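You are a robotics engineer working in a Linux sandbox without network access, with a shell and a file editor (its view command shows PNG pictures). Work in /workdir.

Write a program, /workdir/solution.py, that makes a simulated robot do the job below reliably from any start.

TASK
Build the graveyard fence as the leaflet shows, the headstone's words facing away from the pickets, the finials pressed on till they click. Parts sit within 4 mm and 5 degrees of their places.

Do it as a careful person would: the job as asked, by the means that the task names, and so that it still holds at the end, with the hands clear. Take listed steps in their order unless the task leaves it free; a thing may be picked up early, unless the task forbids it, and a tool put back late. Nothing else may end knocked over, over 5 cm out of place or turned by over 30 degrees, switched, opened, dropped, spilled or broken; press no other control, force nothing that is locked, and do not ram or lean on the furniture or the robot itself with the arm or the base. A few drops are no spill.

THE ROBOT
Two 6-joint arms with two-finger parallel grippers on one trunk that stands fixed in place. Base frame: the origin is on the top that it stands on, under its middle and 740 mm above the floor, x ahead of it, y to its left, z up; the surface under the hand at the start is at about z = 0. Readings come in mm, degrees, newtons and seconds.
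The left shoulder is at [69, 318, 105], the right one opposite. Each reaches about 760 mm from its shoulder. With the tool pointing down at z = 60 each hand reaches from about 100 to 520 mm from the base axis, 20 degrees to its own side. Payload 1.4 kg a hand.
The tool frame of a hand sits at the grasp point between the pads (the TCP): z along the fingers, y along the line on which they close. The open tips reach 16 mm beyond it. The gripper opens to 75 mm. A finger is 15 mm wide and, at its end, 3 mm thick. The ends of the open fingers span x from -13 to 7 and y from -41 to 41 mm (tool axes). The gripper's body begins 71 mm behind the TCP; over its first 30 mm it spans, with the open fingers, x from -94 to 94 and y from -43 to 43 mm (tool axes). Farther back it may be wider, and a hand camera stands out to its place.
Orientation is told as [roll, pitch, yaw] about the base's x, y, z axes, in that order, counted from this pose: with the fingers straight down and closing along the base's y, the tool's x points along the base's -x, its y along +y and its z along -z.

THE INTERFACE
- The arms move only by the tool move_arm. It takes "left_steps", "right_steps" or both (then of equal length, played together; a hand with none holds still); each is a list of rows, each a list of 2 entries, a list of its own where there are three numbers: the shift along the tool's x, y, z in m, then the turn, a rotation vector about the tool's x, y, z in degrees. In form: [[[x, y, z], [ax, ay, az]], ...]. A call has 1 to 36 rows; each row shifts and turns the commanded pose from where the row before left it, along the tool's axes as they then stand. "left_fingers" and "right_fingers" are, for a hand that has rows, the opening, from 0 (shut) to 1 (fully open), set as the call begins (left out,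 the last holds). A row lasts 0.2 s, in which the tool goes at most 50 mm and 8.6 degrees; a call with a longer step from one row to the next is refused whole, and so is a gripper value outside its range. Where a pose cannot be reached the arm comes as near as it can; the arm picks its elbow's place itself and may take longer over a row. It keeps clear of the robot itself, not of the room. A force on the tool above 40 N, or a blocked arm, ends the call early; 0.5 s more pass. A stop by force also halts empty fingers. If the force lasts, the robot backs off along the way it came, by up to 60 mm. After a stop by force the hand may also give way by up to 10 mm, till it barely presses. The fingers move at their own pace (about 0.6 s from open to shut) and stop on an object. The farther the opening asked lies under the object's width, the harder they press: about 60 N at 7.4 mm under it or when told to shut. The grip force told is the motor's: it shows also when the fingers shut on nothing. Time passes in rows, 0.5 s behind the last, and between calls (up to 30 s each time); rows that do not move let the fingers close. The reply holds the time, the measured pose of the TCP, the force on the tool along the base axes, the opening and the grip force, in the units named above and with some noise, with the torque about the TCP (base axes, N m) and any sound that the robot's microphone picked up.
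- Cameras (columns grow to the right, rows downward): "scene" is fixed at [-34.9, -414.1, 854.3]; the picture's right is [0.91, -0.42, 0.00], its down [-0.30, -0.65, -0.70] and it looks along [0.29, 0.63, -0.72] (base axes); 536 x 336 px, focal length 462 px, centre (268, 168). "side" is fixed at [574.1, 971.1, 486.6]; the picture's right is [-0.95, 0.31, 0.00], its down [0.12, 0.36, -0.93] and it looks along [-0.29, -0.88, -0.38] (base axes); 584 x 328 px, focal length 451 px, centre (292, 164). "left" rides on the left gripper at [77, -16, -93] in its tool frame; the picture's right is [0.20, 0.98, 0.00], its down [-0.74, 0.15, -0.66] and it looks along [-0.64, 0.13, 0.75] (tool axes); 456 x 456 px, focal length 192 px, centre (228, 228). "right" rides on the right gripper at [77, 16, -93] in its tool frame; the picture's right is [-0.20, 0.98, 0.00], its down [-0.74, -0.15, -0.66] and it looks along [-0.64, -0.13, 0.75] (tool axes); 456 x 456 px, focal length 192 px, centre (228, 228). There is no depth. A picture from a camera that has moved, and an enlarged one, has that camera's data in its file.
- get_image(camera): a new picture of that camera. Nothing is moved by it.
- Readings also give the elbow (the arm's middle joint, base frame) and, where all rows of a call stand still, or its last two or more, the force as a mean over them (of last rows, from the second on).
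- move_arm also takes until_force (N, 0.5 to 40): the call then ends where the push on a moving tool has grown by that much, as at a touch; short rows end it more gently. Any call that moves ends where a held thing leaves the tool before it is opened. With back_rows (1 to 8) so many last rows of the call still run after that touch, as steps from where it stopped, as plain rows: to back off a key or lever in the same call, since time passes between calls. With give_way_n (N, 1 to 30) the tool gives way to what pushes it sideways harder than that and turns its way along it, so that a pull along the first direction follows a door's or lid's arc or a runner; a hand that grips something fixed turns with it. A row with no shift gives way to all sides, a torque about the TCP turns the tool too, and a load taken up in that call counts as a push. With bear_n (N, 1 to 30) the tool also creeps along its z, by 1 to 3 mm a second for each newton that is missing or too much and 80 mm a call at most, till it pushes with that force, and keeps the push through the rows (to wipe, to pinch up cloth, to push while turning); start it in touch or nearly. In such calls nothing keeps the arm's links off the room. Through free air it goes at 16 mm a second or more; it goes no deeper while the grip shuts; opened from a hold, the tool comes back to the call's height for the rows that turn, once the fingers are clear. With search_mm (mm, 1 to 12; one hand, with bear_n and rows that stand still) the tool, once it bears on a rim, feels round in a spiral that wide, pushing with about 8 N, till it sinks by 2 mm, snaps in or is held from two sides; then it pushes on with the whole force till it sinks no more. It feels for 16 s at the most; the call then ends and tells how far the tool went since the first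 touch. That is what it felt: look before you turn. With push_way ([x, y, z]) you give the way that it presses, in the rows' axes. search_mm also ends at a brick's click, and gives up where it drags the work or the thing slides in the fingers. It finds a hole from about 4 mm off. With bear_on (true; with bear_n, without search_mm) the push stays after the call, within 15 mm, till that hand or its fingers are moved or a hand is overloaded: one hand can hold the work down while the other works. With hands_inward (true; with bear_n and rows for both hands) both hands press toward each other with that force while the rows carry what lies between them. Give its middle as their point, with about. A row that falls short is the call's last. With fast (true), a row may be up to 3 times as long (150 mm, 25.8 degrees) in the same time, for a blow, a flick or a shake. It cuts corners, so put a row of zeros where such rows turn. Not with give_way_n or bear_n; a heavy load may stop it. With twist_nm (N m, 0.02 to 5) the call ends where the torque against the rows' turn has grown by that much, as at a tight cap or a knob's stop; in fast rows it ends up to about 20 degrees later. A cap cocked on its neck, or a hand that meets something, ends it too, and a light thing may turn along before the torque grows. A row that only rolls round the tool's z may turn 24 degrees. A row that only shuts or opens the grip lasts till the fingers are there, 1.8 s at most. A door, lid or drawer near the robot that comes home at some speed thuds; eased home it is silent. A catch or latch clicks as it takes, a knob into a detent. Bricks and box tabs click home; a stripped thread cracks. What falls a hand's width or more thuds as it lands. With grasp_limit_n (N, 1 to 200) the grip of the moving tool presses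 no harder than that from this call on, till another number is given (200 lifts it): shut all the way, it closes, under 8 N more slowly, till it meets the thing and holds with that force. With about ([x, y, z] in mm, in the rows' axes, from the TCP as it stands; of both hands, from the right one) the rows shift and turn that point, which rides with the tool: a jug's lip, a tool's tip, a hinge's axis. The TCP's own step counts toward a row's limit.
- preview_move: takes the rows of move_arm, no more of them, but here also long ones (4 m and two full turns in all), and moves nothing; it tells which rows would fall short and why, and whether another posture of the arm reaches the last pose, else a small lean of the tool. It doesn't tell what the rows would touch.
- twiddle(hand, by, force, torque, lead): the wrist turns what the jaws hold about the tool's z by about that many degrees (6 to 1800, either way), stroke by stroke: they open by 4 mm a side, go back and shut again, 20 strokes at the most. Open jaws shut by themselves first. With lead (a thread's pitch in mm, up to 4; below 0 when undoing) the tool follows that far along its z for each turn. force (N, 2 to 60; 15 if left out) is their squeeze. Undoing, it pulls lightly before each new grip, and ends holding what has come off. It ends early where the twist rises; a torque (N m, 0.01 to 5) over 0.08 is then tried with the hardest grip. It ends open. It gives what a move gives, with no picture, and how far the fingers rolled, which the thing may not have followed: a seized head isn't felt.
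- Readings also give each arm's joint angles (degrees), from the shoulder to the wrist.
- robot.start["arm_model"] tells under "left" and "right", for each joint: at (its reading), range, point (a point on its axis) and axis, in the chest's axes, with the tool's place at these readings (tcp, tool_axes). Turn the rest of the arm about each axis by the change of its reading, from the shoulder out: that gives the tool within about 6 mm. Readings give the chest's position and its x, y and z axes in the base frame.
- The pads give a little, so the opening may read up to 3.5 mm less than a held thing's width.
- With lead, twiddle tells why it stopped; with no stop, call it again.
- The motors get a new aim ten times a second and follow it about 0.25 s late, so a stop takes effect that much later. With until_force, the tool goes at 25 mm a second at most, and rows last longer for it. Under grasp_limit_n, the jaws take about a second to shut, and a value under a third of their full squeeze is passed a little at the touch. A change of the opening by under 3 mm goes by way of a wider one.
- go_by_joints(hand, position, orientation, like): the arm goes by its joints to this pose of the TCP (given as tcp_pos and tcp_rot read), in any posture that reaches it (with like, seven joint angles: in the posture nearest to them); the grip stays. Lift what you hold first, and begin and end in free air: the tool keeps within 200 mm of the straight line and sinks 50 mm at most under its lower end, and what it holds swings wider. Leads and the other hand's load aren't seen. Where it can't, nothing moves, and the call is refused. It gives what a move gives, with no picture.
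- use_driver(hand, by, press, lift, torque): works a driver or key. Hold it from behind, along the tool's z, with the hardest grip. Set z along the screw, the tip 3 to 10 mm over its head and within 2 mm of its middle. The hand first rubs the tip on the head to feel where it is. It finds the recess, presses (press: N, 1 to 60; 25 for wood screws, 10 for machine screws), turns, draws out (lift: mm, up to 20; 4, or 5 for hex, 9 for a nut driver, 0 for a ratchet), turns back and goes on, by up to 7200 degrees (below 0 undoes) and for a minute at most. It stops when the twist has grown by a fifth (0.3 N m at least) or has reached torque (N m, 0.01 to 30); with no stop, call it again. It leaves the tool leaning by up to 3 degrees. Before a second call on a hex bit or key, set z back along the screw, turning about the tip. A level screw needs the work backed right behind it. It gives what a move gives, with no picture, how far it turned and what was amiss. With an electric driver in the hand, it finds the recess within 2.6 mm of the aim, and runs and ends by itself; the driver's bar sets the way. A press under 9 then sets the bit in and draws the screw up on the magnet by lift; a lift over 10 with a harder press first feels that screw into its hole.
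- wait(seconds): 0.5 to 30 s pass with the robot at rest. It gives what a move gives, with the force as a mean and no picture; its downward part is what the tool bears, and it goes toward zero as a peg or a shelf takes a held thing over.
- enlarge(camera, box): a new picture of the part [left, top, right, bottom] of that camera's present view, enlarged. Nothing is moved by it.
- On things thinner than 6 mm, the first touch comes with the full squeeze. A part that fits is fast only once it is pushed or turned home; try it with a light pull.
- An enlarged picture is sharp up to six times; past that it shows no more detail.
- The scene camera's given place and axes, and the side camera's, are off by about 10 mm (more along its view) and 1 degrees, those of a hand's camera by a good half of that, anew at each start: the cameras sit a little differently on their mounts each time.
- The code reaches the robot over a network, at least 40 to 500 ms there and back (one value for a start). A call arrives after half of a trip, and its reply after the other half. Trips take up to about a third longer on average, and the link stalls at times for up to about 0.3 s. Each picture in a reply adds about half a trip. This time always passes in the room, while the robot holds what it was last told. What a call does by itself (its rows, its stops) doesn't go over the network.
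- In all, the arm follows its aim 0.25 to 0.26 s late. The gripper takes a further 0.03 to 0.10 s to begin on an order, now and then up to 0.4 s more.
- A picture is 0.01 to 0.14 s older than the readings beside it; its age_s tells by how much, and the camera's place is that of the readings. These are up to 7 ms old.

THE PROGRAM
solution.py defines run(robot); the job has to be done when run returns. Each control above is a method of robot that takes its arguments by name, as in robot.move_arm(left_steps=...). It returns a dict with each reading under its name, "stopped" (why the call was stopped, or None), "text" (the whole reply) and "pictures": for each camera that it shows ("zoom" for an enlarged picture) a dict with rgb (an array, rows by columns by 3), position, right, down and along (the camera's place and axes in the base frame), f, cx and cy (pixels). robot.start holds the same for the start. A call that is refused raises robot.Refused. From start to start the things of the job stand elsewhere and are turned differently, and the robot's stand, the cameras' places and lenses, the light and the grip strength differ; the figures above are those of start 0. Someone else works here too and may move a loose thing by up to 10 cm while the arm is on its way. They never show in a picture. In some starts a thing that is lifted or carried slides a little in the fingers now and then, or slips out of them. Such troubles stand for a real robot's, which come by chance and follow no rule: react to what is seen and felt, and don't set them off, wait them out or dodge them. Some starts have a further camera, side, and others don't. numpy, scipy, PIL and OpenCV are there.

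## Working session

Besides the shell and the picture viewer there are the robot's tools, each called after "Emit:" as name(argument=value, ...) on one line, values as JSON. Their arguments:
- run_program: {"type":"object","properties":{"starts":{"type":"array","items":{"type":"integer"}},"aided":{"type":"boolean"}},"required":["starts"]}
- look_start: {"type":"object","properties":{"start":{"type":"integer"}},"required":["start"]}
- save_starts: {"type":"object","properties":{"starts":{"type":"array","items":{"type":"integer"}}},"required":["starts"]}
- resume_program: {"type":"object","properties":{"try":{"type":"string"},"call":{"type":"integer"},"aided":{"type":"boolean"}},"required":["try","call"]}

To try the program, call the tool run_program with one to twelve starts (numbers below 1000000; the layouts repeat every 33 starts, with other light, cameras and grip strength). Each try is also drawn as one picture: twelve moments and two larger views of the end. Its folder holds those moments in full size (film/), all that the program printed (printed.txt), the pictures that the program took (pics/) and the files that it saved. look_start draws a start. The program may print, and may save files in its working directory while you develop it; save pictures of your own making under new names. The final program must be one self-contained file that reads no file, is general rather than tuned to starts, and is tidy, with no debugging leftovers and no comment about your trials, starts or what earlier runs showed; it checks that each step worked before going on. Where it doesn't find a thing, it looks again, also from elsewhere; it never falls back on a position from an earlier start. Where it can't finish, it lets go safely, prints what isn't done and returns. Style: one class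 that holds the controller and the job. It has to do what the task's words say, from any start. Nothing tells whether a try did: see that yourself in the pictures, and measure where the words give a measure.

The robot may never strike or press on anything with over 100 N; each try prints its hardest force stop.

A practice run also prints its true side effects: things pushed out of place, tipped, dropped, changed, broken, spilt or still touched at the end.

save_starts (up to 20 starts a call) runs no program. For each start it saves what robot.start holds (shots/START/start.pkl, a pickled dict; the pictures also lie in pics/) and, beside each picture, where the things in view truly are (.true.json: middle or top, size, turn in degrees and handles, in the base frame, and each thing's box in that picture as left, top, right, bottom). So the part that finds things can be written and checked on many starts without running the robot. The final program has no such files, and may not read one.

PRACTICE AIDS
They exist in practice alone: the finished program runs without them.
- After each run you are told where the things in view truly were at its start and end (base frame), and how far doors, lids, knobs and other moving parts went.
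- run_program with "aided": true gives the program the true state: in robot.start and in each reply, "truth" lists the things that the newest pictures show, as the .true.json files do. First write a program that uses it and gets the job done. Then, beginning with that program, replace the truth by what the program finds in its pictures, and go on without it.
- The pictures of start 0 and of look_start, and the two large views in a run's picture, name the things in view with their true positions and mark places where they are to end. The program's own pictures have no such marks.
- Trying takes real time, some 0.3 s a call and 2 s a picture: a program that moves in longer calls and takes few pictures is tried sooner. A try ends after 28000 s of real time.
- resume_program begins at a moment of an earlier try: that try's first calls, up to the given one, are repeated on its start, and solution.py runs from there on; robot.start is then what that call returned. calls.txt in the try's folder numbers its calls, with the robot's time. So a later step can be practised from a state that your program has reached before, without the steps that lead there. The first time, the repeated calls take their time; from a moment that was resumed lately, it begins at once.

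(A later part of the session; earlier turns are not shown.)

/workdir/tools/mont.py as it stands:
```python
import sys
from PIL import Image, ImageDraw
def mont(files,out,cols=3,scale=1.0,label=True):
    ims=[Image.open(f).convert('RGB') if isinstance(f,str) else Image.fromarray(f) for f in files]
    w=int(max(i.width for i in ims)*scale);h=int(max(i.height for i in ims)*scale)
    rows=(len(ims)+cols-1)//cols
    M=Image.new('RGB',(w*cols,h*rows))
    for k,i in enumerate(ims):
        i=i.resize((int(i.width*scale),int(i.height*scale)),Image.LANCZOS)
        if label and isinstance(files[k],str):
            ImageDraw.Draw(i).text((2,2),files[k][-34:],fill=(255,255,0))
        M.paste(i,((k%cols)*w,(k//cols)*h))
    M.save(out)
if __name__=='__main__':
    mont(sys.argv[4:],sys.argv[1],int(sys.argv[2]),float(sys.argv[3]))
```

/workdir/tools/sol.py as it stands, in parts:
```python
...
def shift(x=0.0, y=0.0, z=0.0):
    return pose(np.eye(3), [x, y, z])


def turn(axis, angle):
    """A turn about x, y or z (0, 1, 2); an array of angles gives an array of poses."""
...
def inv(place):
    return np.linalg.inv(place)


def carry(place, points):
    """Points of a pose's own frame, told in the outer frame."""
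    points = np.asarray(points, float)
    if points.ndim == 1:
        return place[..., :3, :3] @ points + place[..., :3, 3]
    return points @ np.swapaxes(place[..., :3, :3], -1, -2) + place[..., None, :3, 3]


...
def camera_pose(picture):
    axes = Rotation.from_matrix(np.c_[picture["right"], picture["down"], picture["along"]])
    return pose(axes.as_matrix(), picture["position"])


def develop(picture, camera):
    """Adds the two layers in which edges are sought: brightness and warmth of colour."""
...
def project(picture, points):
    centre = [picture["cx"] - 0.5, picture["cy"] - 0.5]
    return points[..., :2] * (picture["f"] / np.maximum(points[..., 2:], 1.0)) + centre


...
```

```bash
cd /workdir && cat src/b_state.py && cat src/z_debug.py
```

```text
# ---------------------------------------------------------------- the kit

# The ways a thing can rest on the table, each with the turn after which it looks the same again.
STANDING = {"base": 360, "block": 90, "holder": 180, "leaflet": 360, "rail": 180, "finial": 0}
LYING = {
    "tall": [(shift(-82, 0, 7.8) @ turn(1, 87.1), 360)],
    "short": [(shift(-67, 0, 7.8) @ turn(1, 87.1), 360)],
    "finial": [(shift(-22, 0, 12) @ turn(1, 93), 360)],
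    "stone": [(shift(-38, 0, 7) @ turn(1, 90), 360), (shift(), 180),
              (shift(0, 38, 28) @ turn(0, 90), 360)],
    "rail": [(shift(-6, 0, 16) @ turn(1, 90), 180)],
}
ON_TABLE = (4, 4, 0.2, 0.1, 0.1, 4)  # doubt about a thing just found standing on the table
PLAY = np.array([0.15, 0.08, 0.06, 0.1, 0.15, 0.2])  # slack in the joints
WANDER = np.array([0.7, 0.7, 0.7, 0.15, 0.15, 0.15])  # error of the tool that goes with posture
POSTURE = np.array([30, 0, 100, 60, 90, 0.0])
TABLE = lattice(np.arange(-20, 641, 20), np.arange(-300, 701, 20), [15])


class FenceBuilder:
    """The controller and the job."""

    def __init__(self, robot):
        self.robot, self.reply, self.side = robot, robot.start, "left"
        self.random = np.random.default_rng(0)
        self.state, self.index, self.doubt = {}, {}, np.zeros((0, 0))
        self.things, self.fitted, self.held = {}, set(), None
        self.lens = {name: develop(p, name) for name, p in robot.start["pictures"].items()}
        self.fixed = [name for name in self.lens if name not in HAND]
        self.joints, self.command, self.trim, self.told_mount, self.width = {}, {}, {}, {}, {}
        self.bend = {side: np.zeros(6) for side in HAND}
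        for name in self.fixed:
            self.declare(name, camera_pose(self.lens[name]), (8, 8, 18, 0.8, 0.8, 0.8))
        for side in HAND:
            tool = read_tool(robot.start, side)
            self.joints[side] = self.command[side] = solve_joints(side, inv(FOOT[side]) @ tool)
            self.trim[side], self.width[side] = np.zeros(6), robot.start[side + "_width"]
            self.told_mount[side] = inv(tool) @ camera_pose(self.lens[side])
            self.declare((side, "mount"), self.told_mount[side], (4, 4, 9, 0.4, 0.4, 0.4))
            self.declare((side, "foot"), FOOT[side], (15, 15, 5, 1, 1, 1))
            self.declare((side, "zero"), np.zeros(6), 1.8)
            self.declare((side, "sag"), np.array([0, 2, 2, 4, 4, 0.0]), (0, 2, 3, 5, 5, 0))
            self.declare((side, "gain"), np.zeros(6), (0.003, 0.01, 0.01, 0.005, 0.005, 0.002))
            self.declare((side, "play"), np.zeros(6), PLAY)
            self.declare((side, "wander"), np.zeros(6), WANDER)

    # ------------------------------------------------------------ the estimate

    def declare(self, name, value, doubt):
        """Starts one block of the filter anew. It is a pose or a vector of six."""
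        if name not in self.index:
            self.index[name] = slice(len(self.doubt), len(self.doubt) + 6)
            self.doubt = np.pad(self.doubt, (0, 6))
        at = self.index[name]
        self.state[name] = value
        self.doubt[at] = self.doubt[:, at] = 0
        self.doubt[at, at] = np.diag((np.zeros(6) + doubt) ** 2)

    def loosen(self, name, doubt):
        """Adds doubt about a thing's pose, told along the axes of the table or of the hand."""
        axes, at = np.kron(np.eye(2), self.state[name][:3, :3]), self.index[name]
        self.doubt[at, at] += axes.T @ np.diag(np.square(doubt)) @ axes

    def put(self, name, place, doubt):
        self.things[name] = name.split()[0]
        self.declare(name, place, 0)
        self.loosen(name, doubt)

    def fade(self, name, keep, doubt):
        """Lets an error that goes with the posture be partly forgotten."""
        at, keep = self.index[name], np.zeros(6) + keep
        self.state[name] = self.state[name] * keep
        self.doubt[at] *= keep[:, None]
        self.doubt[:, at] *= keep
        self.doubt[at, at] += np.diag((1 - keep ** 2) * doubt ** 2)

    def joint_error(self, side, joints):
        """True angles less read ones, and how that depends on the filter's blocks."""
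        frames = chain(side, joints)
        axes, points = joint_lines(side, frames)
        lever = np.cross(axes, points - carry(frames[5], [45, 0, 0]))[..., 2] / 1000
        terms = {"zero": 1, "play": 1, "sag": np.moveaxis(lever, 0, -1), "gain": joints - POSTURE}
        return sum(self.state[side, key] * term for key, term in terms.items()), terms

    def frames(self, side, joints=None):
        """Where the links and the tool truly are at these readings (or at the present ones)."""
        joints = self.joints[side] - self.bend[side] if joints is None else joints
        frames = self.state[side, "foot"] @ chain(side, joints + self.joint_error(side, joints)[0])
        frames[6] = frames[6] @ twist(self.state[side, "wander"])
        return frames

    def joints_for(self, tool, margin=2.5):
        """The readings at which the tool truly has this pose; None if it is out of reach."""
        side = self.side
        true = solve_joints(side, inv(self.state[side, "foot"]) @ tool
                            @ twist(-self.state[side, "wander"]))
        if true is None:
            return None
        joints = true - self.joint_error(side, true - self.state[side, "zero"])[0]
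        return joints if min((joints - LOWEST).min(), (HIGHEST - joints).min()) > margin else None

    def tool(self):
        return self.frames(self.side)[6]

    def place(self, name):
        return self.tool() @ self.state[name] if name == self.held else self.state[name]

    def middle(self, name):
        return carry(self.place(name), SHAPES[name.split()[0]]["middle"])

    def skin(self, name):
        return carry(self.place(name), SHAPES[self.things[name]]["skin"])

    def eye(self, camera):
        if camera in HAND:
            return self.frames(camera)[6] @ self.state[camera, "mount"]
        return self.state[camera]

    def arm_bodies(self, side, joints=None, width=None):
        frames = self.frames(side, joints)
        half = (self.width[side] if width is None else width) / 2
        places = dict(zip(LIMBS, frames), palm=frames[6], camera=frames[6])
        places.update({"finger+": frames[6] @ shift(y=half), "finger-": frames[6] @ shift(y=-half)})
        return {(side, kind): (kind, place) for kind, place in places.items()}

    def bodies(self):
        """All that is known to be in the room: name -> (shape, pose)."""
        out = {name: (kind, self.place(name)) for name, kind in self.things.items()}
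        out["mast"] = "mast", shift(*(self.state["left", "foot"] - FOOT["left"])[:2, 3])
        return {**out, **self.arm_bodies("left"), **self.arm_bodies("right")}

    def sway(self, name):
        """How a camera or a body moves in the room (shift at the origin, turn) with the state."""
        out = np.zeros((6, len(self.doubt)))

        def rides_on(block, place):
            axes, spin = place[:3, :3], np.radians(place[:3, :3])
            out[:, self.index[block]] = np.block([[axes, np.cross(place[:3, 3], spin.T).T],
                                                  [0 * axes, spin]])

        side = self.side if name == self.held else name[0] if isinstance(name, tuple) else name
        if side in HAND:
            frames = self.frames(side)
            axes, points = joint_lines(side, frames)
            screws = np.radians(np.c_[np.cross(points, axes), axes].T)
            for key, term in self.joint_error(side, self.joints[side])[1].items():
                out[:, self.index[side, key]] = screws * term
            rides_on((side, "foot"), self.state[side, "foot"])
            rides_on((side, "wander"), frames[6])
        if name in HAND:
            rides_on((name, "mount"), self.eye(name))
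        elif name in self.state:
            rides_on(name, self.place(name))
        return out

    # ------------------------------------------------------------ seeing

    def snap(self, camera, around=None, border=8):
        """A new picture, enlarged round the given points if there are any."""
        lens, frame = self.lens[camera], None
        if around is not None:
            pixels = project(lens, carry(inv(self.eye(camera)), around))
            low = np.clip(pixels.min(0) - border, 0, lens["size"])
            high = np.clip(pixels.max(0) + border, 0, lens["size"])
            half = lens["size"] / 2 * max(((high - low) / lens["size"]).max(), 1 / 5.5)
            centre = np.clip((low + high) / 2, half, lens["size"] - half)
            if half[0] < 0.42 * lens["size"][0]:
                frame = [round(v) for v in np.r_[centre - half, centre + half]]
        if frame:
            picture = self.robot.enlarge(camera=camera, box=frame)["pictures"]["zoom"]
        else:
            picture = self.robot.get_image(camera=camera)["pictures"][camera]
        if camera in HAND:
            tool = camera_pose(picture) @ inv(self.told_mount[camera])
            self.joints[camera] = solve_joints(camera, inv(FOOT[camera]) @ tool)
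        return develop(picture, camera)

    def in_sight(self, picture, points, bodies, owners=None):
        """Which points show in a picture. A body hides its own points without a margin."""
        camera = picture["camera"]
        eye = self.eye(camera)
        seen = in_frame(picture, carry(inv(eye), points))
        for number, (name, (kind, place)) in enumerate(bodies.items()):
            if name != (camera, "camera") and seen.any():
                grow = 0.8 if name in self.things or name[0] == camera else 3.0
                if owners is not None:
                    grow = np.where(owners[seen] == number, -0.3, grow)
                seen[seen] = ~hidden(points[seen], eye[:3, 3], kind, place, grow)
        return seen

    def outlines(self, picture, names):
        """The edge samples of these bodies that should show in a picture, a few pixels apart."""
        bodies, eye, edges = self.bodies(), self.eye(picture["camera"]), {}
        for name in names:
            kind, place = bodies[name]
            rows = facing(kind, carry(inv(place), eye[:3, 3]))
            cells = project(picture, carry(inv(eye) @ place, rows[:, POINT])) // 2.5
            edges[name] = rows[np.unique(cells @ [1, 4099], return_index=True)[1]]
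        numbers = [list(bodies).index(name) for name in names]
        owners = np.repeat(numbers, [len(edges[name]) for name in names])
        points = np.concatenate([carry(bodies[n][1], edges[n][:, POINT]) for n in names])
        seen = self.in_sight(picture, points, bodies, owners)
        edges = {name: edges[name][seen[owners == k]] for name, k in zip(names, numbers)}
        return {name: rows for name, rows in edges.items() if len(rows) >= 10}

    def fit(self, pictures, names, seed=None):
        """Corrects the state by the outlines of these bodies. Tells for each what share of its
        samples lies on an edge, and how many there are. seed maps a body to a first guess of
        its pose in the first picture's camera."""
        prior, size = dict(self.state), len(self.doubt)
        step = np.zeros(size)
        for round_, limit in enumerate(((0, 0) if seed else ()) + (9, 6, 4, 3, 2.5)):
            if round_ in (0, 2, 4):
                shown = [self.outlines(picture, names) for picture in pictures]
                sways = {n: self.sway(n) for n in set(names) | {p["camera"] for p in pictures}}
            bodies, tally = self.bodies(), {}
            weight, pull = np.zeros((size, size)), np.zeros(size)
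            for picture, edges in zip(pictures if limit else pictures[:1], shown):
                eye = self.eye(picture["camera"])
                for name, rows in edges.items():
                    if not limit and name not in seed:
                        continue
                    view = inv(eye) @ bodies[name][1]
                    pixels, normals = trace(picture, view, rows)
                    local = carry(view, rows[:, POINT])
                    scale = picture["f"] / local[:, 2:]
                    slope = np.c_[normals, -(normals * local[:, :2]).sum(1) / local[:, 2]]
                    slope = scale * slope @ eye[:3, :3].T
                    slope = np.c_[slope, np.cross(carry(eye, local), slope)]
                    link = sways[name] - sways[picture["camera"]]
                    grain = max(1.0, 0.4 * float(np.median(scale)))
                    if limit:
                        unsure = (slope @ (link @ self.doubt @ link.T) * slope).sum(1).mean()
                        reach = np.clip(3 * np.sqrt(abs(unsure)), 2.5 * grain, limit * grain)
                        off, power = nearest_edges(picture, pixels, normals, rows[:, TONE], reach)
                        trust = np.minimum(power / 0.08, 1) / (1 + (3 * off / reach) ** 2)
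                        hits = (power > 0) & (np.abs(off) < grain)
                        tally[name] = tally.get(name, 0) + np.array([hits.sum(), len(rows)])
                    else:
                        off = ((trace(picture, seed[name], rows)[0] - pixels) * normals).sum(1)
                        trust = np.ones(len(rows))
                    trust = trust / (0.8 * grain) ** 2 / max(1, len(rows) / 150)
                    weight += link.T @ (slope.T * trust @ slope) @ link
                    pull += link.T @ (slope.T @ (trust * off))
            doubt = np.linalg.solve(np.eye(size) + self.doubt @ weight, self.doubt)
            step = doubt @ (pull + weight @ step)
            for name, at in self.index.items():
                value = prior[name]
                self.state[name] = value + step[at] if value.ndim == 1 else value @ twist(step[at])
        self.doubt = (doubt + doubt.T) / 2
        return {name: (hits / count, count) for name, (hits, count) in tally.items()}

    def rehearse(self, pictures, names, seed=None):
        """What fit would tell, with the state left as it is."""
        state, doubt = dict(self.state), self.doubt.copy()
        marks = self.fit(pictures, names, seed)
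        self.state, self.doubt = state, doubt
        return marks

    def absorb(self, pictures, names=None, seed=None):
        """Fits these things (or all), leaving out those that are not where they were thought."""
        names = list(self.things if names is None else names)
        state, doubt = dict(self.state), self.doubt.copy()
        marks = self.fit(pictures, names, seed)
        good = [name for name in marks if marks[name][0] > 0.55]
        if len(good) < len(marks):
            self.state, self.doubt = state, doubt
            if good:
                marks.update(self.fit(pictures, good, seed))
        self.show(pictures, marks)  #D
        return marks

    def align(self, picture, names, pivot, steps, blur=2.0):
        """A seed for fit: of the given steps about a pivot, the one that lays these bodies
        together best on the picture's edges."""
        edges, bodies = self.outlines(picture, names), self.bodies()
        if not edges:
            return None
        back = inv(self.eye(picture["camera"]))
        views = {name: back @ bodies[name][1] for name in edges}
        rows = np.concatenate([np.c_[carry(views[n], e[:, POINT]), trace(picture, views[n], e)[1],
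                                     e[:, TONE]] for n, e in edges.items()])
        rows = rows[self.random.permutation(len(rows))[:200]]
        moves = back @ pivot @ twist(steps) @ inv(back @ pivot)
        scores = [agreement(picture, carry(batch, rows[:, :3]), rows[:, 3:5], rows[:, 5], blur)
                  for batch in np.array_split(moves, len(moves) // 2000 + 1)]
        return {name: moves[np.concatenate(scores).argmax()] @ views[name] for name in views}

    def calibrate_mount(self, picture):
        """Finds how a hand's camera sits, from the outline of the open fingers."""
        side = picture["camera"]
        fingers = [(side, "finger+"), (side, "finger-")]
        steps = lattice(span(11, 1), span(11, 1), span(26, 2), [0], [0], [0])
        self.absorb([picture], fingers, self.align(picture, fingers, self.eye(side), steps))

    def orient(self, picture):
        """Takes in a picture whose camera may be far from where it is thought to be."""
        camera = picture["camera"]
        names = [name for name in self.things if name not in (self.held, "leaflet")]
        link = (self.sway(camera) - self.sway(names[0]))[3:]
        unsure = np.degrees(np.sqrt(np.trace(link @ self.doubt @ link.T)))
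        seed = None
        if unsure > 0.9:
            pan, roll = span(min(2.5 * unsure, 11), 0.8), span(min(1.5 * unsure, 7.5), 2.5)
            steps = lattice([0], [0], span(min(4 * unsure, 24), 12), pan, pan, roll)
            seed = self.align(picture, names, self.eye(camera), steps)
        return self.absorb([picture], names, seed)

    # ------------------------------------------------------------ finding things

    def sweep(self, picture, kind, rests, cells):
        """The poses on the table, near the given cells, where a picture looks most like a shape."""
        eye, found, size = self.eye(picture["camera"]), [], 60
        back = inv(eye)
        radius = np.linalg.norm(SHAPES[kind]["high"] - SHAPES[kind]["middle"])
        pitch = np.clip(radius / 22, 2.5, 10)
        moves = lattice(*[np.arange(-size / 2, size / 2, pitch)] * 2, [0])
        for x, y in np.unique((cells[:, :2] / size).round(), axis=0) * size:
            scale = picture["f"] / max(carry(back, [x, y, 0])[2], 50)
            blur = float(np.clip(round(pitch * scale * 0.9) / 2, 1, 4))
            for rest, period in rests:
                count = max(1, round(np.radians(period) * radius / (1.8 * pitch)))
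                for heading in np.arange(count) * period / count:
                    place = shift(x, y) @ turn(2, heading) @ rest
                    if kind == "leaflet" and (place[0, 0] < 0.8 or x < 400):
                        continue
                    rows = facing(kind, carry(inv(place), eye[:3, 3]))
                    rows = rows[self.random.permutation(len(rows))[:90]]
                    points = carry(place, rows[:, POINT])
                    rows = rows[~hidden(points, eye[:3, 3], kind, place, -0.3)][:60]
                    if len(rows) < 10:
                        continue
                    points = carry(back @ place, rows[:, POINT]) + (moves @ eye[:3, :3])[:, None]
                    normals = trace(picture, back @ place, rows)[1]
                    scores = agreement(picture, points, normals, rows[:, TONE], blur)
                    found.append((scores.max(), shift(*moves[scores.argmax()]) @ place))
        return sorted(found, key=lambda entry: -entry[0])

    def crowded(self, kind, place, room, ignore=()):
        """Whether a shape at this pose would come nearer than room to a known thing."""
        skin = carry(place, SHAPES[kind]["skin"])[None]
        return any(gap(skin, *body)[0] < room for name, body in self.bodies().items()
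                   if name in self.things and name not in ignore)

    def detect(self, picture, names, cells=TABLE, fallen=False):
        """Looks in one picture for missing things, and enters those that it shows clearly."""
        cells = cells[in_frame(picture, carry(inv(self.eye(picture["camera"])), cells), 0)]
        for kind in dict.fromkeys(name.split()[0] for name in names):
            wanted = [n for n in names if n.split()[0] == kind and n not in self.things]
            rests = [(shift(), STANDING[kind])] if kind in STANDING else []
            rests += LYING.get(kind, []) if fallen else []
            guesses = self.sweep(picture, kind, rests, cells)[:6 + 4 * len(wanted)] if wanted else []
            rated = []
            for score, place in guesses:
                if score > 0.25 and not self.crowded(kind, place, -4):
                    doubt = ON_TABLE if place[2, 2] > 0.99 else (4, 4, 1.5, 3, 3, 5)
                    doubt = (12, 12, 1, 0.3, 1, 4) if kind == "leaflet" else doubt
                    self.put(wanted[0], place, doubt)
                    share, count = self.rehearse([picture], wanted[:1]).get(wanted[0], (0, 1))
                    del self.things[wanted[0]]
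                    rated.append((share - 1 / np.sqrt(count) + score / 2, place, doubt))
                    self.rated.append((kind, round(float(score), 2), round(share, 2), count, place[:2, 3].round()))  #D
            for mark, place, doubt in sorted(rated, key=lambda entry: -entry[0]):
                if wanted and mark > 0.85 and not self.crowded(kind, place, -3):
                    self.put(wanted[0], place, doubt)
                    self.fit([picture], wanted[:1])
                    self.note("found", wanted[0], picture["camera"], round(mark, 2), untwist(self.state[wanted[0]]))  #D
                    wanted.pop(0)



import pickle, time, builtins, os
np.set_printoptions(precision=1, suppress=True, linewidth=220)
_LOG = open("dbg.txt", "w"); _T0 = time.time(); _N = [0, 0]
def _note(self, *a):
    builtins.print(f"[{_N[1]} {self.reply['time']:.0f}s {time.time()-_T0:.0f}r]", *a, file=_LOG, flush=True)
def _draw(self, p, scale=2):
    im = cv2.resize(p["rgb"], None, fx=scale, fy=scale, interpolation=cv2.INTER_CUBIC)
    B = self.bodies(); names = [n for n in B if len(SHAPES[B[n][0]]["edges"])]
    for n, rows in self.outlines(p, names).items():
        for u in trace(p, inv(self.eye(p["camera"])) @ B[n][1], rows)[0]:
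            x, y = np.floor((u + .5) * scale - .5).astype(int); im[y:y+2, x:x+2] = (0, 255, 0)
    return im
def _show(self, pictures, marks):
    os.makedirs("ov", exist_ok=True); ids = []
    for p in pictures:
        _N[0] += 1; ids.append(_N[0])
        cv2.imwrite(f"ov/{_N[0]:03d}.jpg", _draw(self, p)[..., ::-1], [1, 88])
    self.note("  look", ids, [p["camera"] for p in pictures], " ".join(f"{n if isinstance(n,str) else n[1]}:{s:.2f}/{c}".replace(" ", "") for n, (s, c) in marks.items()))
FenceBuilder.note = _note; FenceBuilder.show = _show; FenceBuilder.draw = _draw; FenceBuilder.rated = []
```

```bash
cd /workdir && cat tools/t1.py && cat tools/explib.py && ls runs shots/3 shots/3/pics && cat shots/3/pics/*scene.true.json | head -c 3500
```

```text
from sol import *
import sys
from mont import mont
run=sys.argv[1]
log=pickle.load(open(f'../runs/{run}/log.pkl','rb'))
class R: start=log[0][2]
b=FenceBuilder(R);b.note=lambda *a:print(f'{time.time()-t0:.1f}',*a);t0=time.time()
print({k:(len(v['edges']),len(v['skin'])) for k,v in SHAPES.items()})
for h in HAND:b.calibrate_mount(b.lens[h])
b.detect(b.lens['scene'],['base','block','holder','rail','leaflet']+[f'finial {i}' for i in range(4)])
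for r in b.rated[::3]:print(r)
b.show=lambda *a:0;ims=[];cnt=0
for n,k,r,cmd in log:
    if n=='get_image':
        class R: get_image=lambda camera:r
        b.robot=R;q=b.joints['left'];p=b.snap('left');d=np.abs(b.joints['left']-q)
        b.fade(('left','play'),np.exp(-d/2),PLAY);b.fade(('left','wander'),np.exp(-np.linalg.norm(d)/30),WANDER)
        T=b.tool();m=b.orient(p);cnt+=1
        if cnt<14: print(f'{time.time()-t0:.1f}',untwist(inv(T)@b.tool()),np.array([v[0]*100 for v in m.values()]).round())
    if n=='enlarge' and cnt>15:
        p=develop(r['pictures']['zoom'],'scene');im=b.draw(p,1.2)
        for kind,T in b.arm_bodies('left').values():
            for u in project(p,carry(inv(b.eye('scene'))@T,SHAPES[kind]['skin'])): cv2.circle(im,tuple((u*1.2).astype(int).tolist()),0,(255,80,80))
        ims.append(im)
mont(ims,'../v/a.png',3)
import pickle,time,os,builtins
LOG=open("dbg.txt","w")
def print(*a): builtins.print(*a,file=LOG,flush=True)
np.set_printoptions(precision=2,suppress=True,linewidth=200)
class X:
    def __init__(s,robot):
        s.r=robot;s.last=robot.start;s.cmd={h:read_pose(robot.start,h) for h in('left','right')};s.log=[('start',{},robot.start,dict(s.cmd))]
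    def call(s,n,**k):
        t=time.time();r=getattr(s.r,n)(**k);s.log.append((n,k,r,dict(s.cmd)))
        if 'left_tcp_pos' in r: s.last=r
        s.dt=time.time()-t
        return r
    def rows(s,A,B,mm=25,deg=6):
        rv=Rot.from_matrix(A[:3,:3].T@B[:3,:3]).as_rotvec()
        n=int(max(1,np.ceil(np.linalg.norm(B[:3,3]-A[:3,3])/mm),np.ceil(np.degrees(np.linalg.norm(rv))/deg)))
        out=[];P=A
        for i in range(1,n+1):
            Q=pose(A[:3,:3]@Rot.from_rotvec(rv*i/n).as_matrix(),A[:3,3]+(B[:3,3]-A[:3,3])*i/n)
            D=inv(P)@Q;out.append([(D[:3,3]/1000).tolist(),Rot.from_matrix(D[:3,:3]).as_rotvec(degrees=True).tolist()]);P=Q
        return out
    def go(s,h,T,mm=25,deg=6,tag='',**k):
        rows=s.rows(s.cmd[h],T,mm,deg);s.cmd[h]=T
        r=s.call('move_arm',**{h+'_steps':rows},**k);s.show(h,tag);return r
    def show(s,h,tag=''):
        r=s.last;M=read_pose(r,h);T=s.cmd[h];q=ik(h,T)
        print(len(s.log)-1,tag,f"t={r['time']}",'at',M[:3,3],'err',M[:3,3]-T[:3,3],'dq',None if q is None else q6(r,h)-q,'F',r[h+'_wrist_force'],'w',r[h+'_width'],r['stopped'] or '')
    def save(s):
        pickle.dump(s.log,open('log.pkl','wb'))
    def goq(s,h,q,tag='',speed=30,**k):
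        q0=ik(h,s.cmd[h])
        for n in range(1,200):
            Ts=[fk(h,q0+(q-q0)*i/n) for i in range(n+1)]
            D=[inv(a)@b for a,b in zip(Ts,Ts[1:])]
            rows=[[(d[:3,3]/1000).tolist(),Rot.from_matrix(d[:3,:3]).as_rotvec(degrees=True).tolist()] for d in D]
            if max(np.linalg.norm(r[0]) for r in rows)<speed/1000 and max(np.linalg.norm(r[1]) for r in rows)<8: break
        s.cmd[h]=Ts[-1]
        for i in range(0,len(rows),36):
            r=s.call('move_arm',**{h+'_steps':rows[i:i+36]},**k)
        s.show(h,tag);return r
def camT(h):
    s=1 if h=='left' else -1
    R=np.array([[s*.20,.98,0],[-.74,s*.15,-.66],[-.643,s*.133,.754]]).T
    return pose(Rot.from_matrix(R).as_matrix(),[77,-16*s,-93])
def play(s,h,qs,tag='',**k):
    Ts=[s.cmd[h]]+[fk(h,q) for q in qs];D=[inv(a)@b for a,b in zip(Ts,Ts[1:])]
    rows=[[(d[:3,3]/1000).tolist(),Rot.from_matrix(d[:3,:3]).as_rotvec(degrees=True).tolist()] for d in D]
    s.cmd[h]=Ts[-1];r=s.call('move_arm',**{h+'_steps':rows},**k)
    if r['stopped']: print(r['stopped'])
    return r
runs:
002_start1
003_start0
005_start2
006_start11
006_start2
007_start11
008_start11

shots/3:
pics
start.pkl

shots/3/pics:
000_left.json
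000_left.png
000_left.true.json
000_right.json
000_right.png
000_right.true.json
000_scene.json
000_scene.png
000_scene.true.json
000_side.json
000_side.png
000_side.true.json
{"time_s": 0.0, "things": [{"name": "short picket", "centre": [222.0, 353.0, 74.0], "size": [25.0, 25.0, 135.0], "yaw": -90.0, "tilt": 0, "foot_top_z": [6.0, 141.0], "box": [246, 120, 254, 148]}, {"name": "tall picket", "centre": [278.0, 353.0, 89.0], "size": [25.0, 25.0, 165.0], "yaw": -90.0, "tilt": 0, "foot_top_z": [6.0, 171.0], "box": [260, 105, 267, 139]}, {"name": "tall picket", "centre": [278.0, 298.0, 89.0], "size": [25.0, 25.0, 165.0], "yaw": -81.0, "tilt": 0, "foot_top_z": [6.0, 171.0], "box": [271, 113, 279, 149]}, {"name": "short picket", "centre": [222.0, 297.0, 74.0], "size": [25.0, 25.0, 135.0], "yaw": -90.0, "tilt": 0, "foot_top_z": [6.0, 141.0], "box": [258, 129, 266, 158]}, {"name": "fence cross rail", "centre": [317.0, 134.0, 6.0], "size": [240.0, 32.0, 12.0], "yaw": -90.0, "tilt": 0, "foot_top_z": [0.0, 12.0], "box": [289, 151, 352, 200]}, {"name": "small headstone", "centre": [330.0, -85.0, 44.0], "size": [56.0, 14.0, 76.0], "yaw": -90.0, "tilt": 0, "foot_top_z": [6.0, 82.0], "box": [369, 193, 389, 218]}, {"name": "finial", "centre": [381.0, 77.0, 24.0], "size": [23.0, 23.0, 48.0], "yaw": -90.0, "tilt": 0, "foot_top_z": [0.0, 48.0], "box": [343, 165, 351, 178]}, {"name": "finial", "centre": [140.0, 28.0, 24.0], "size": [23.0, 23.0, 48.0], "yaw": 91.0, "tilt": 0, "foot_top_z": [0.0, 48.0], "box": [298, 216, 307, 230]}, {"name": "finial", "centre": [154.0, -92.0, 24.0], "size": [23.0, 23.0, 48.0], "yaw": 55.0, "tilt": 0, "foot_top_z": [0.0, 48.0], "box": [333, 240, 342, 254]}, {"name": "finial", "centre": [269.0, -152.0, 24.0], "size": [23.0, 23.0, 48.0], "yaw": -82.0, "tilt": 0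, "foot_top_z": [0.0, 48.0], "box": [377, 230, 387, 244]}, {"name": "bat head", "centre": [312.0, -223.0, 25.0], "size": [36.0, 35.0, 50.0], "yaw": -150.0, "tilt": 0, "foot_top_z": [0.0, 50.0]}, {"name": "fence leaflet", "centre": [585.0, 236.0, 133.0], "size": [420.0, 193.0, 265.0], "yaw": -103.0, "tilt": 0, "foot_top_z": [0.0, 265.0], "box": [301, 24, 421, 170]}, {"name": "right bat wing", "centre": [234.0, -277.0, 8.0], "size": [79.0, 143.0, 16.0], "yaw": 180.0, "tilt": 0, "foot_top_z": [0.0, 16.0], "box": [385, 263, 436, 299]}, {"name": "bat body", "centre": [257.0, -435.0, 42.0], "size": [119.0, 96.0, 83.0], "yaw": 180.0, "tilt": 0, "foot_top_z": [0.0, 83.0], "box": [449, 286, 496, 335]}, {"name": "bat leaflet", "centre": [614.0, -435.0, 133.0], "size": [420.0, 193.0, 265.0], "yaw": -90.0, "tilt": 0, "foot_top_z": [0.0, 265.0], "box": [470, 117, 536, 261]}]}
```

View /workdir/start0/pics/000_scene.png

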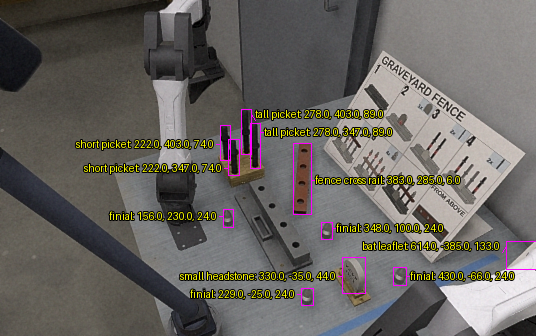

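```bash
cd /workdir && python3 tools/mont.py v/a.png 4 0.9 $(for i in 1 2 3 4 5 6 7 8 9 10 11 12 13 15 16 17; do echo shots/$i/pics/000_scene.png; done) && ls shots/*/pics/000_side.png | wc -l
```

```text
40
```

View /workdir/v/a.png

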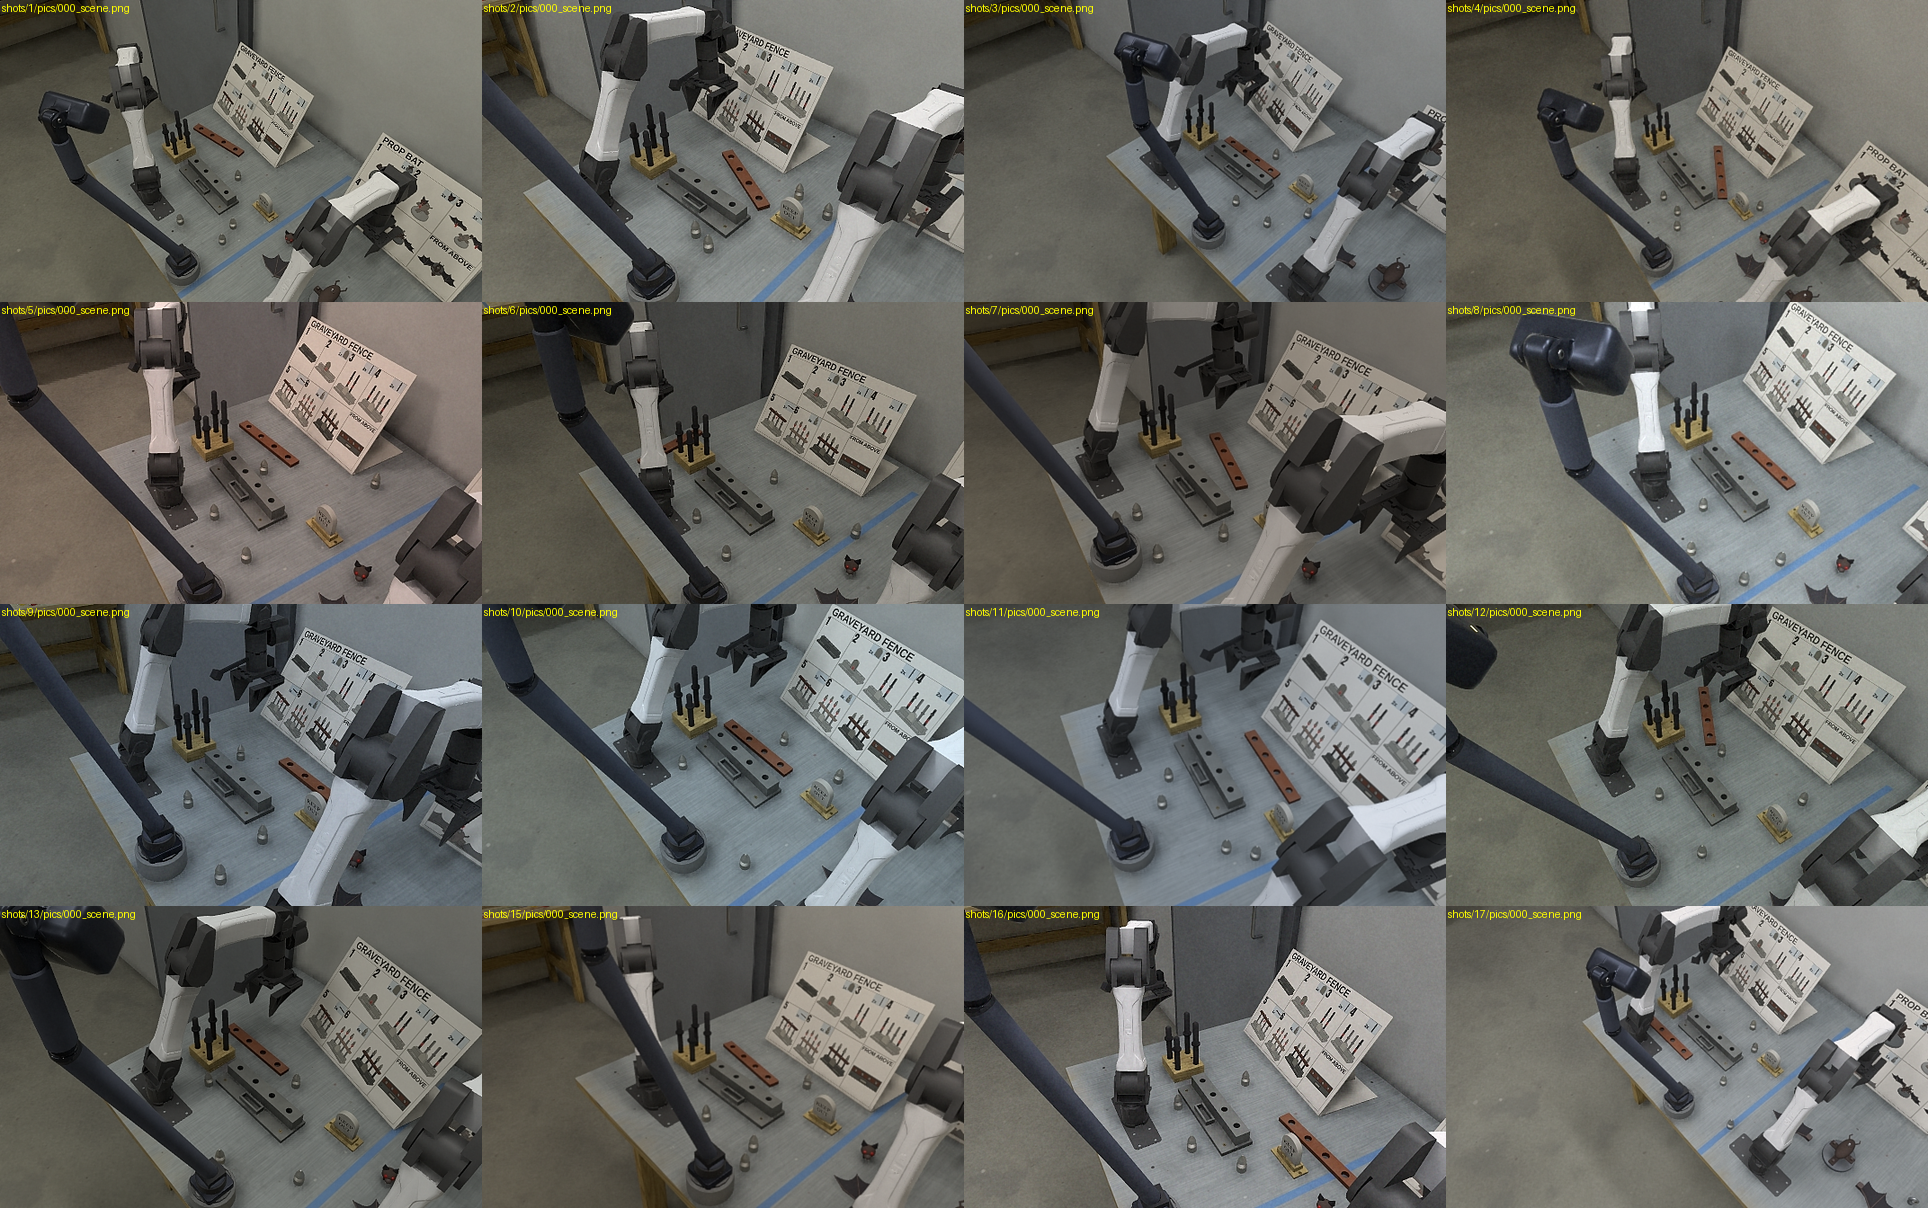

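```bash
cd /workdir/tools && cat > t2.py <<'EOF'
from sol import *
import json
from mont import mont
ims=[]
for s in range(33):
    st=pickle.load(open(f'../shots/{s}/start.pkl','rb'));p=develop(st['pictures']['scene'],'scene')
    t=[t for t in json.load(open(f'../shots/{s}/pics/000_scene.true.json'))['things'] if t['name']=='fence leaflet'][0]
    P=shift(*t['centre'][:2])@turn(2,t['yaw']+90)
    c=carry(P,[[96,210,265],[96,-210,265],[-96,-210,0],[-96,210,0]])
    u=project(p,carry(inv(camera_pose(p)),c))
    H=cv2.getPerspectiveTransform(u.astype('f'),np.float32([[20,20],[300,20],[300,238],[20,238]]))
    ims.append(cv2.warpPerspective(p['rgb'],H,(320,258),flags=cv2.INTER_CUBIC))
mont(ims,'../v/a.png',6)
EOF
python3 t2.py
```

```text
Traceback (most recent call last):
  File "/workdir/tools/t2.py", line 7, in <module>
    t=[t for t in json.load(open(f'../shots/{s}/pics/000_scene.true.json'))['things'] if t['name']=='fence leaflet'][0]
      ~~~~~~~~~~~~~~~~~~~~~~~~~~~~~~~~~~~~~~~~~~~~~~~~~~~~~~~~~~~~~~~~~~~~~~~~~~~~~~~~~~~~~~~~~~~~~~~~~~~~~~~~~~~~~~^^^
IndexError: list index out of range
```

View /workdir/v/a.png

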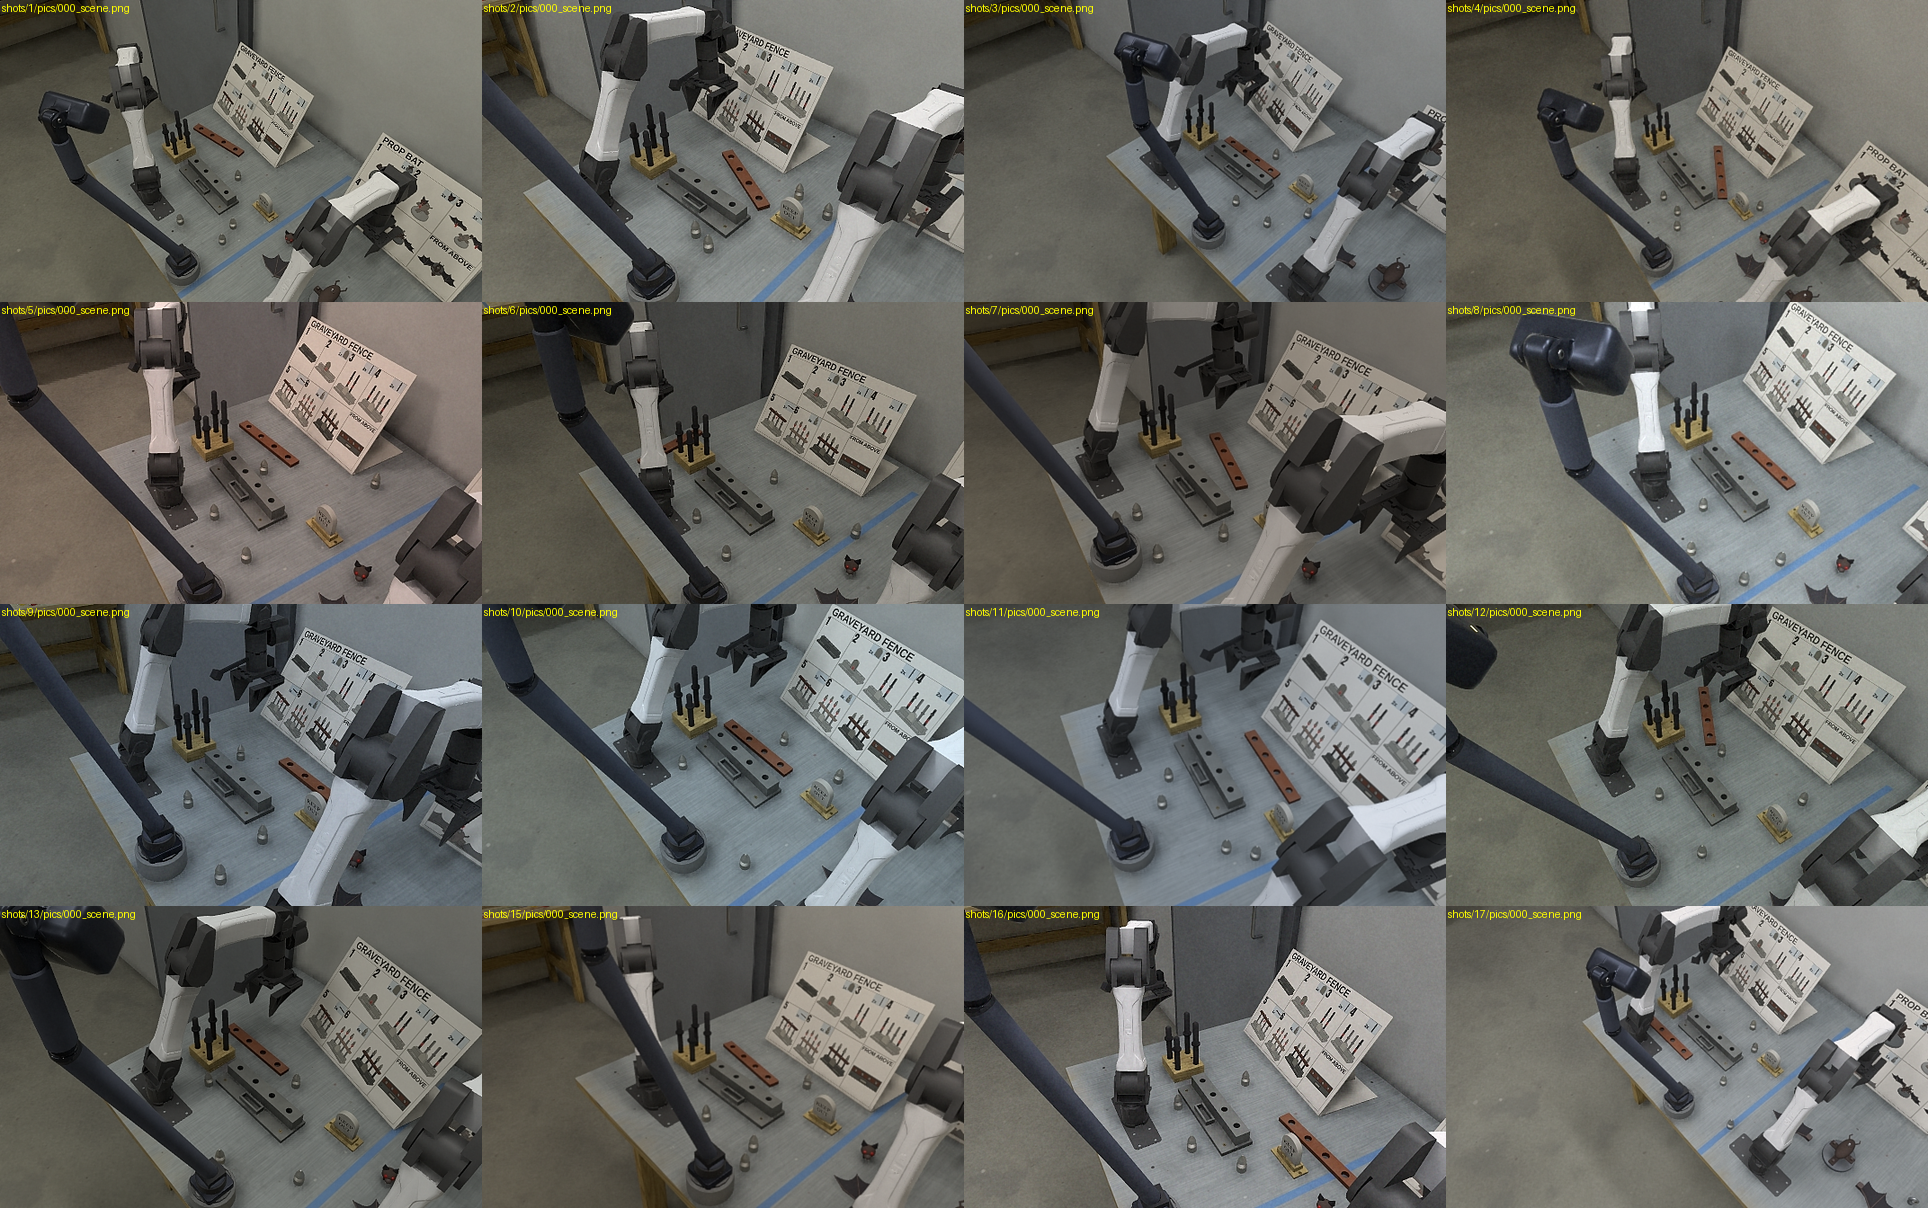

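```bash
cd /workdir/tools && cat > truth.py <<'EOF'
import json,glob
def truth(s):
    out={}
    for f in glob.glob(f'/workdir/shots/{s}/pics/*.true.json'):
        for t in json.load(open(f))['things']: out[(t['name'],tuple(t['centre']))]=t
    return list(out.values())
EOF
sed -i "s|t=\[t for t in json.load.*|t=[t for t in truth(s) if t['name']=='fence leaflet']\n    if not t: continue\n    t=t[0]|; s|^import json|from truth import truth|" t2.py && python3 t2.py && echo ok
```

```text
ok
```

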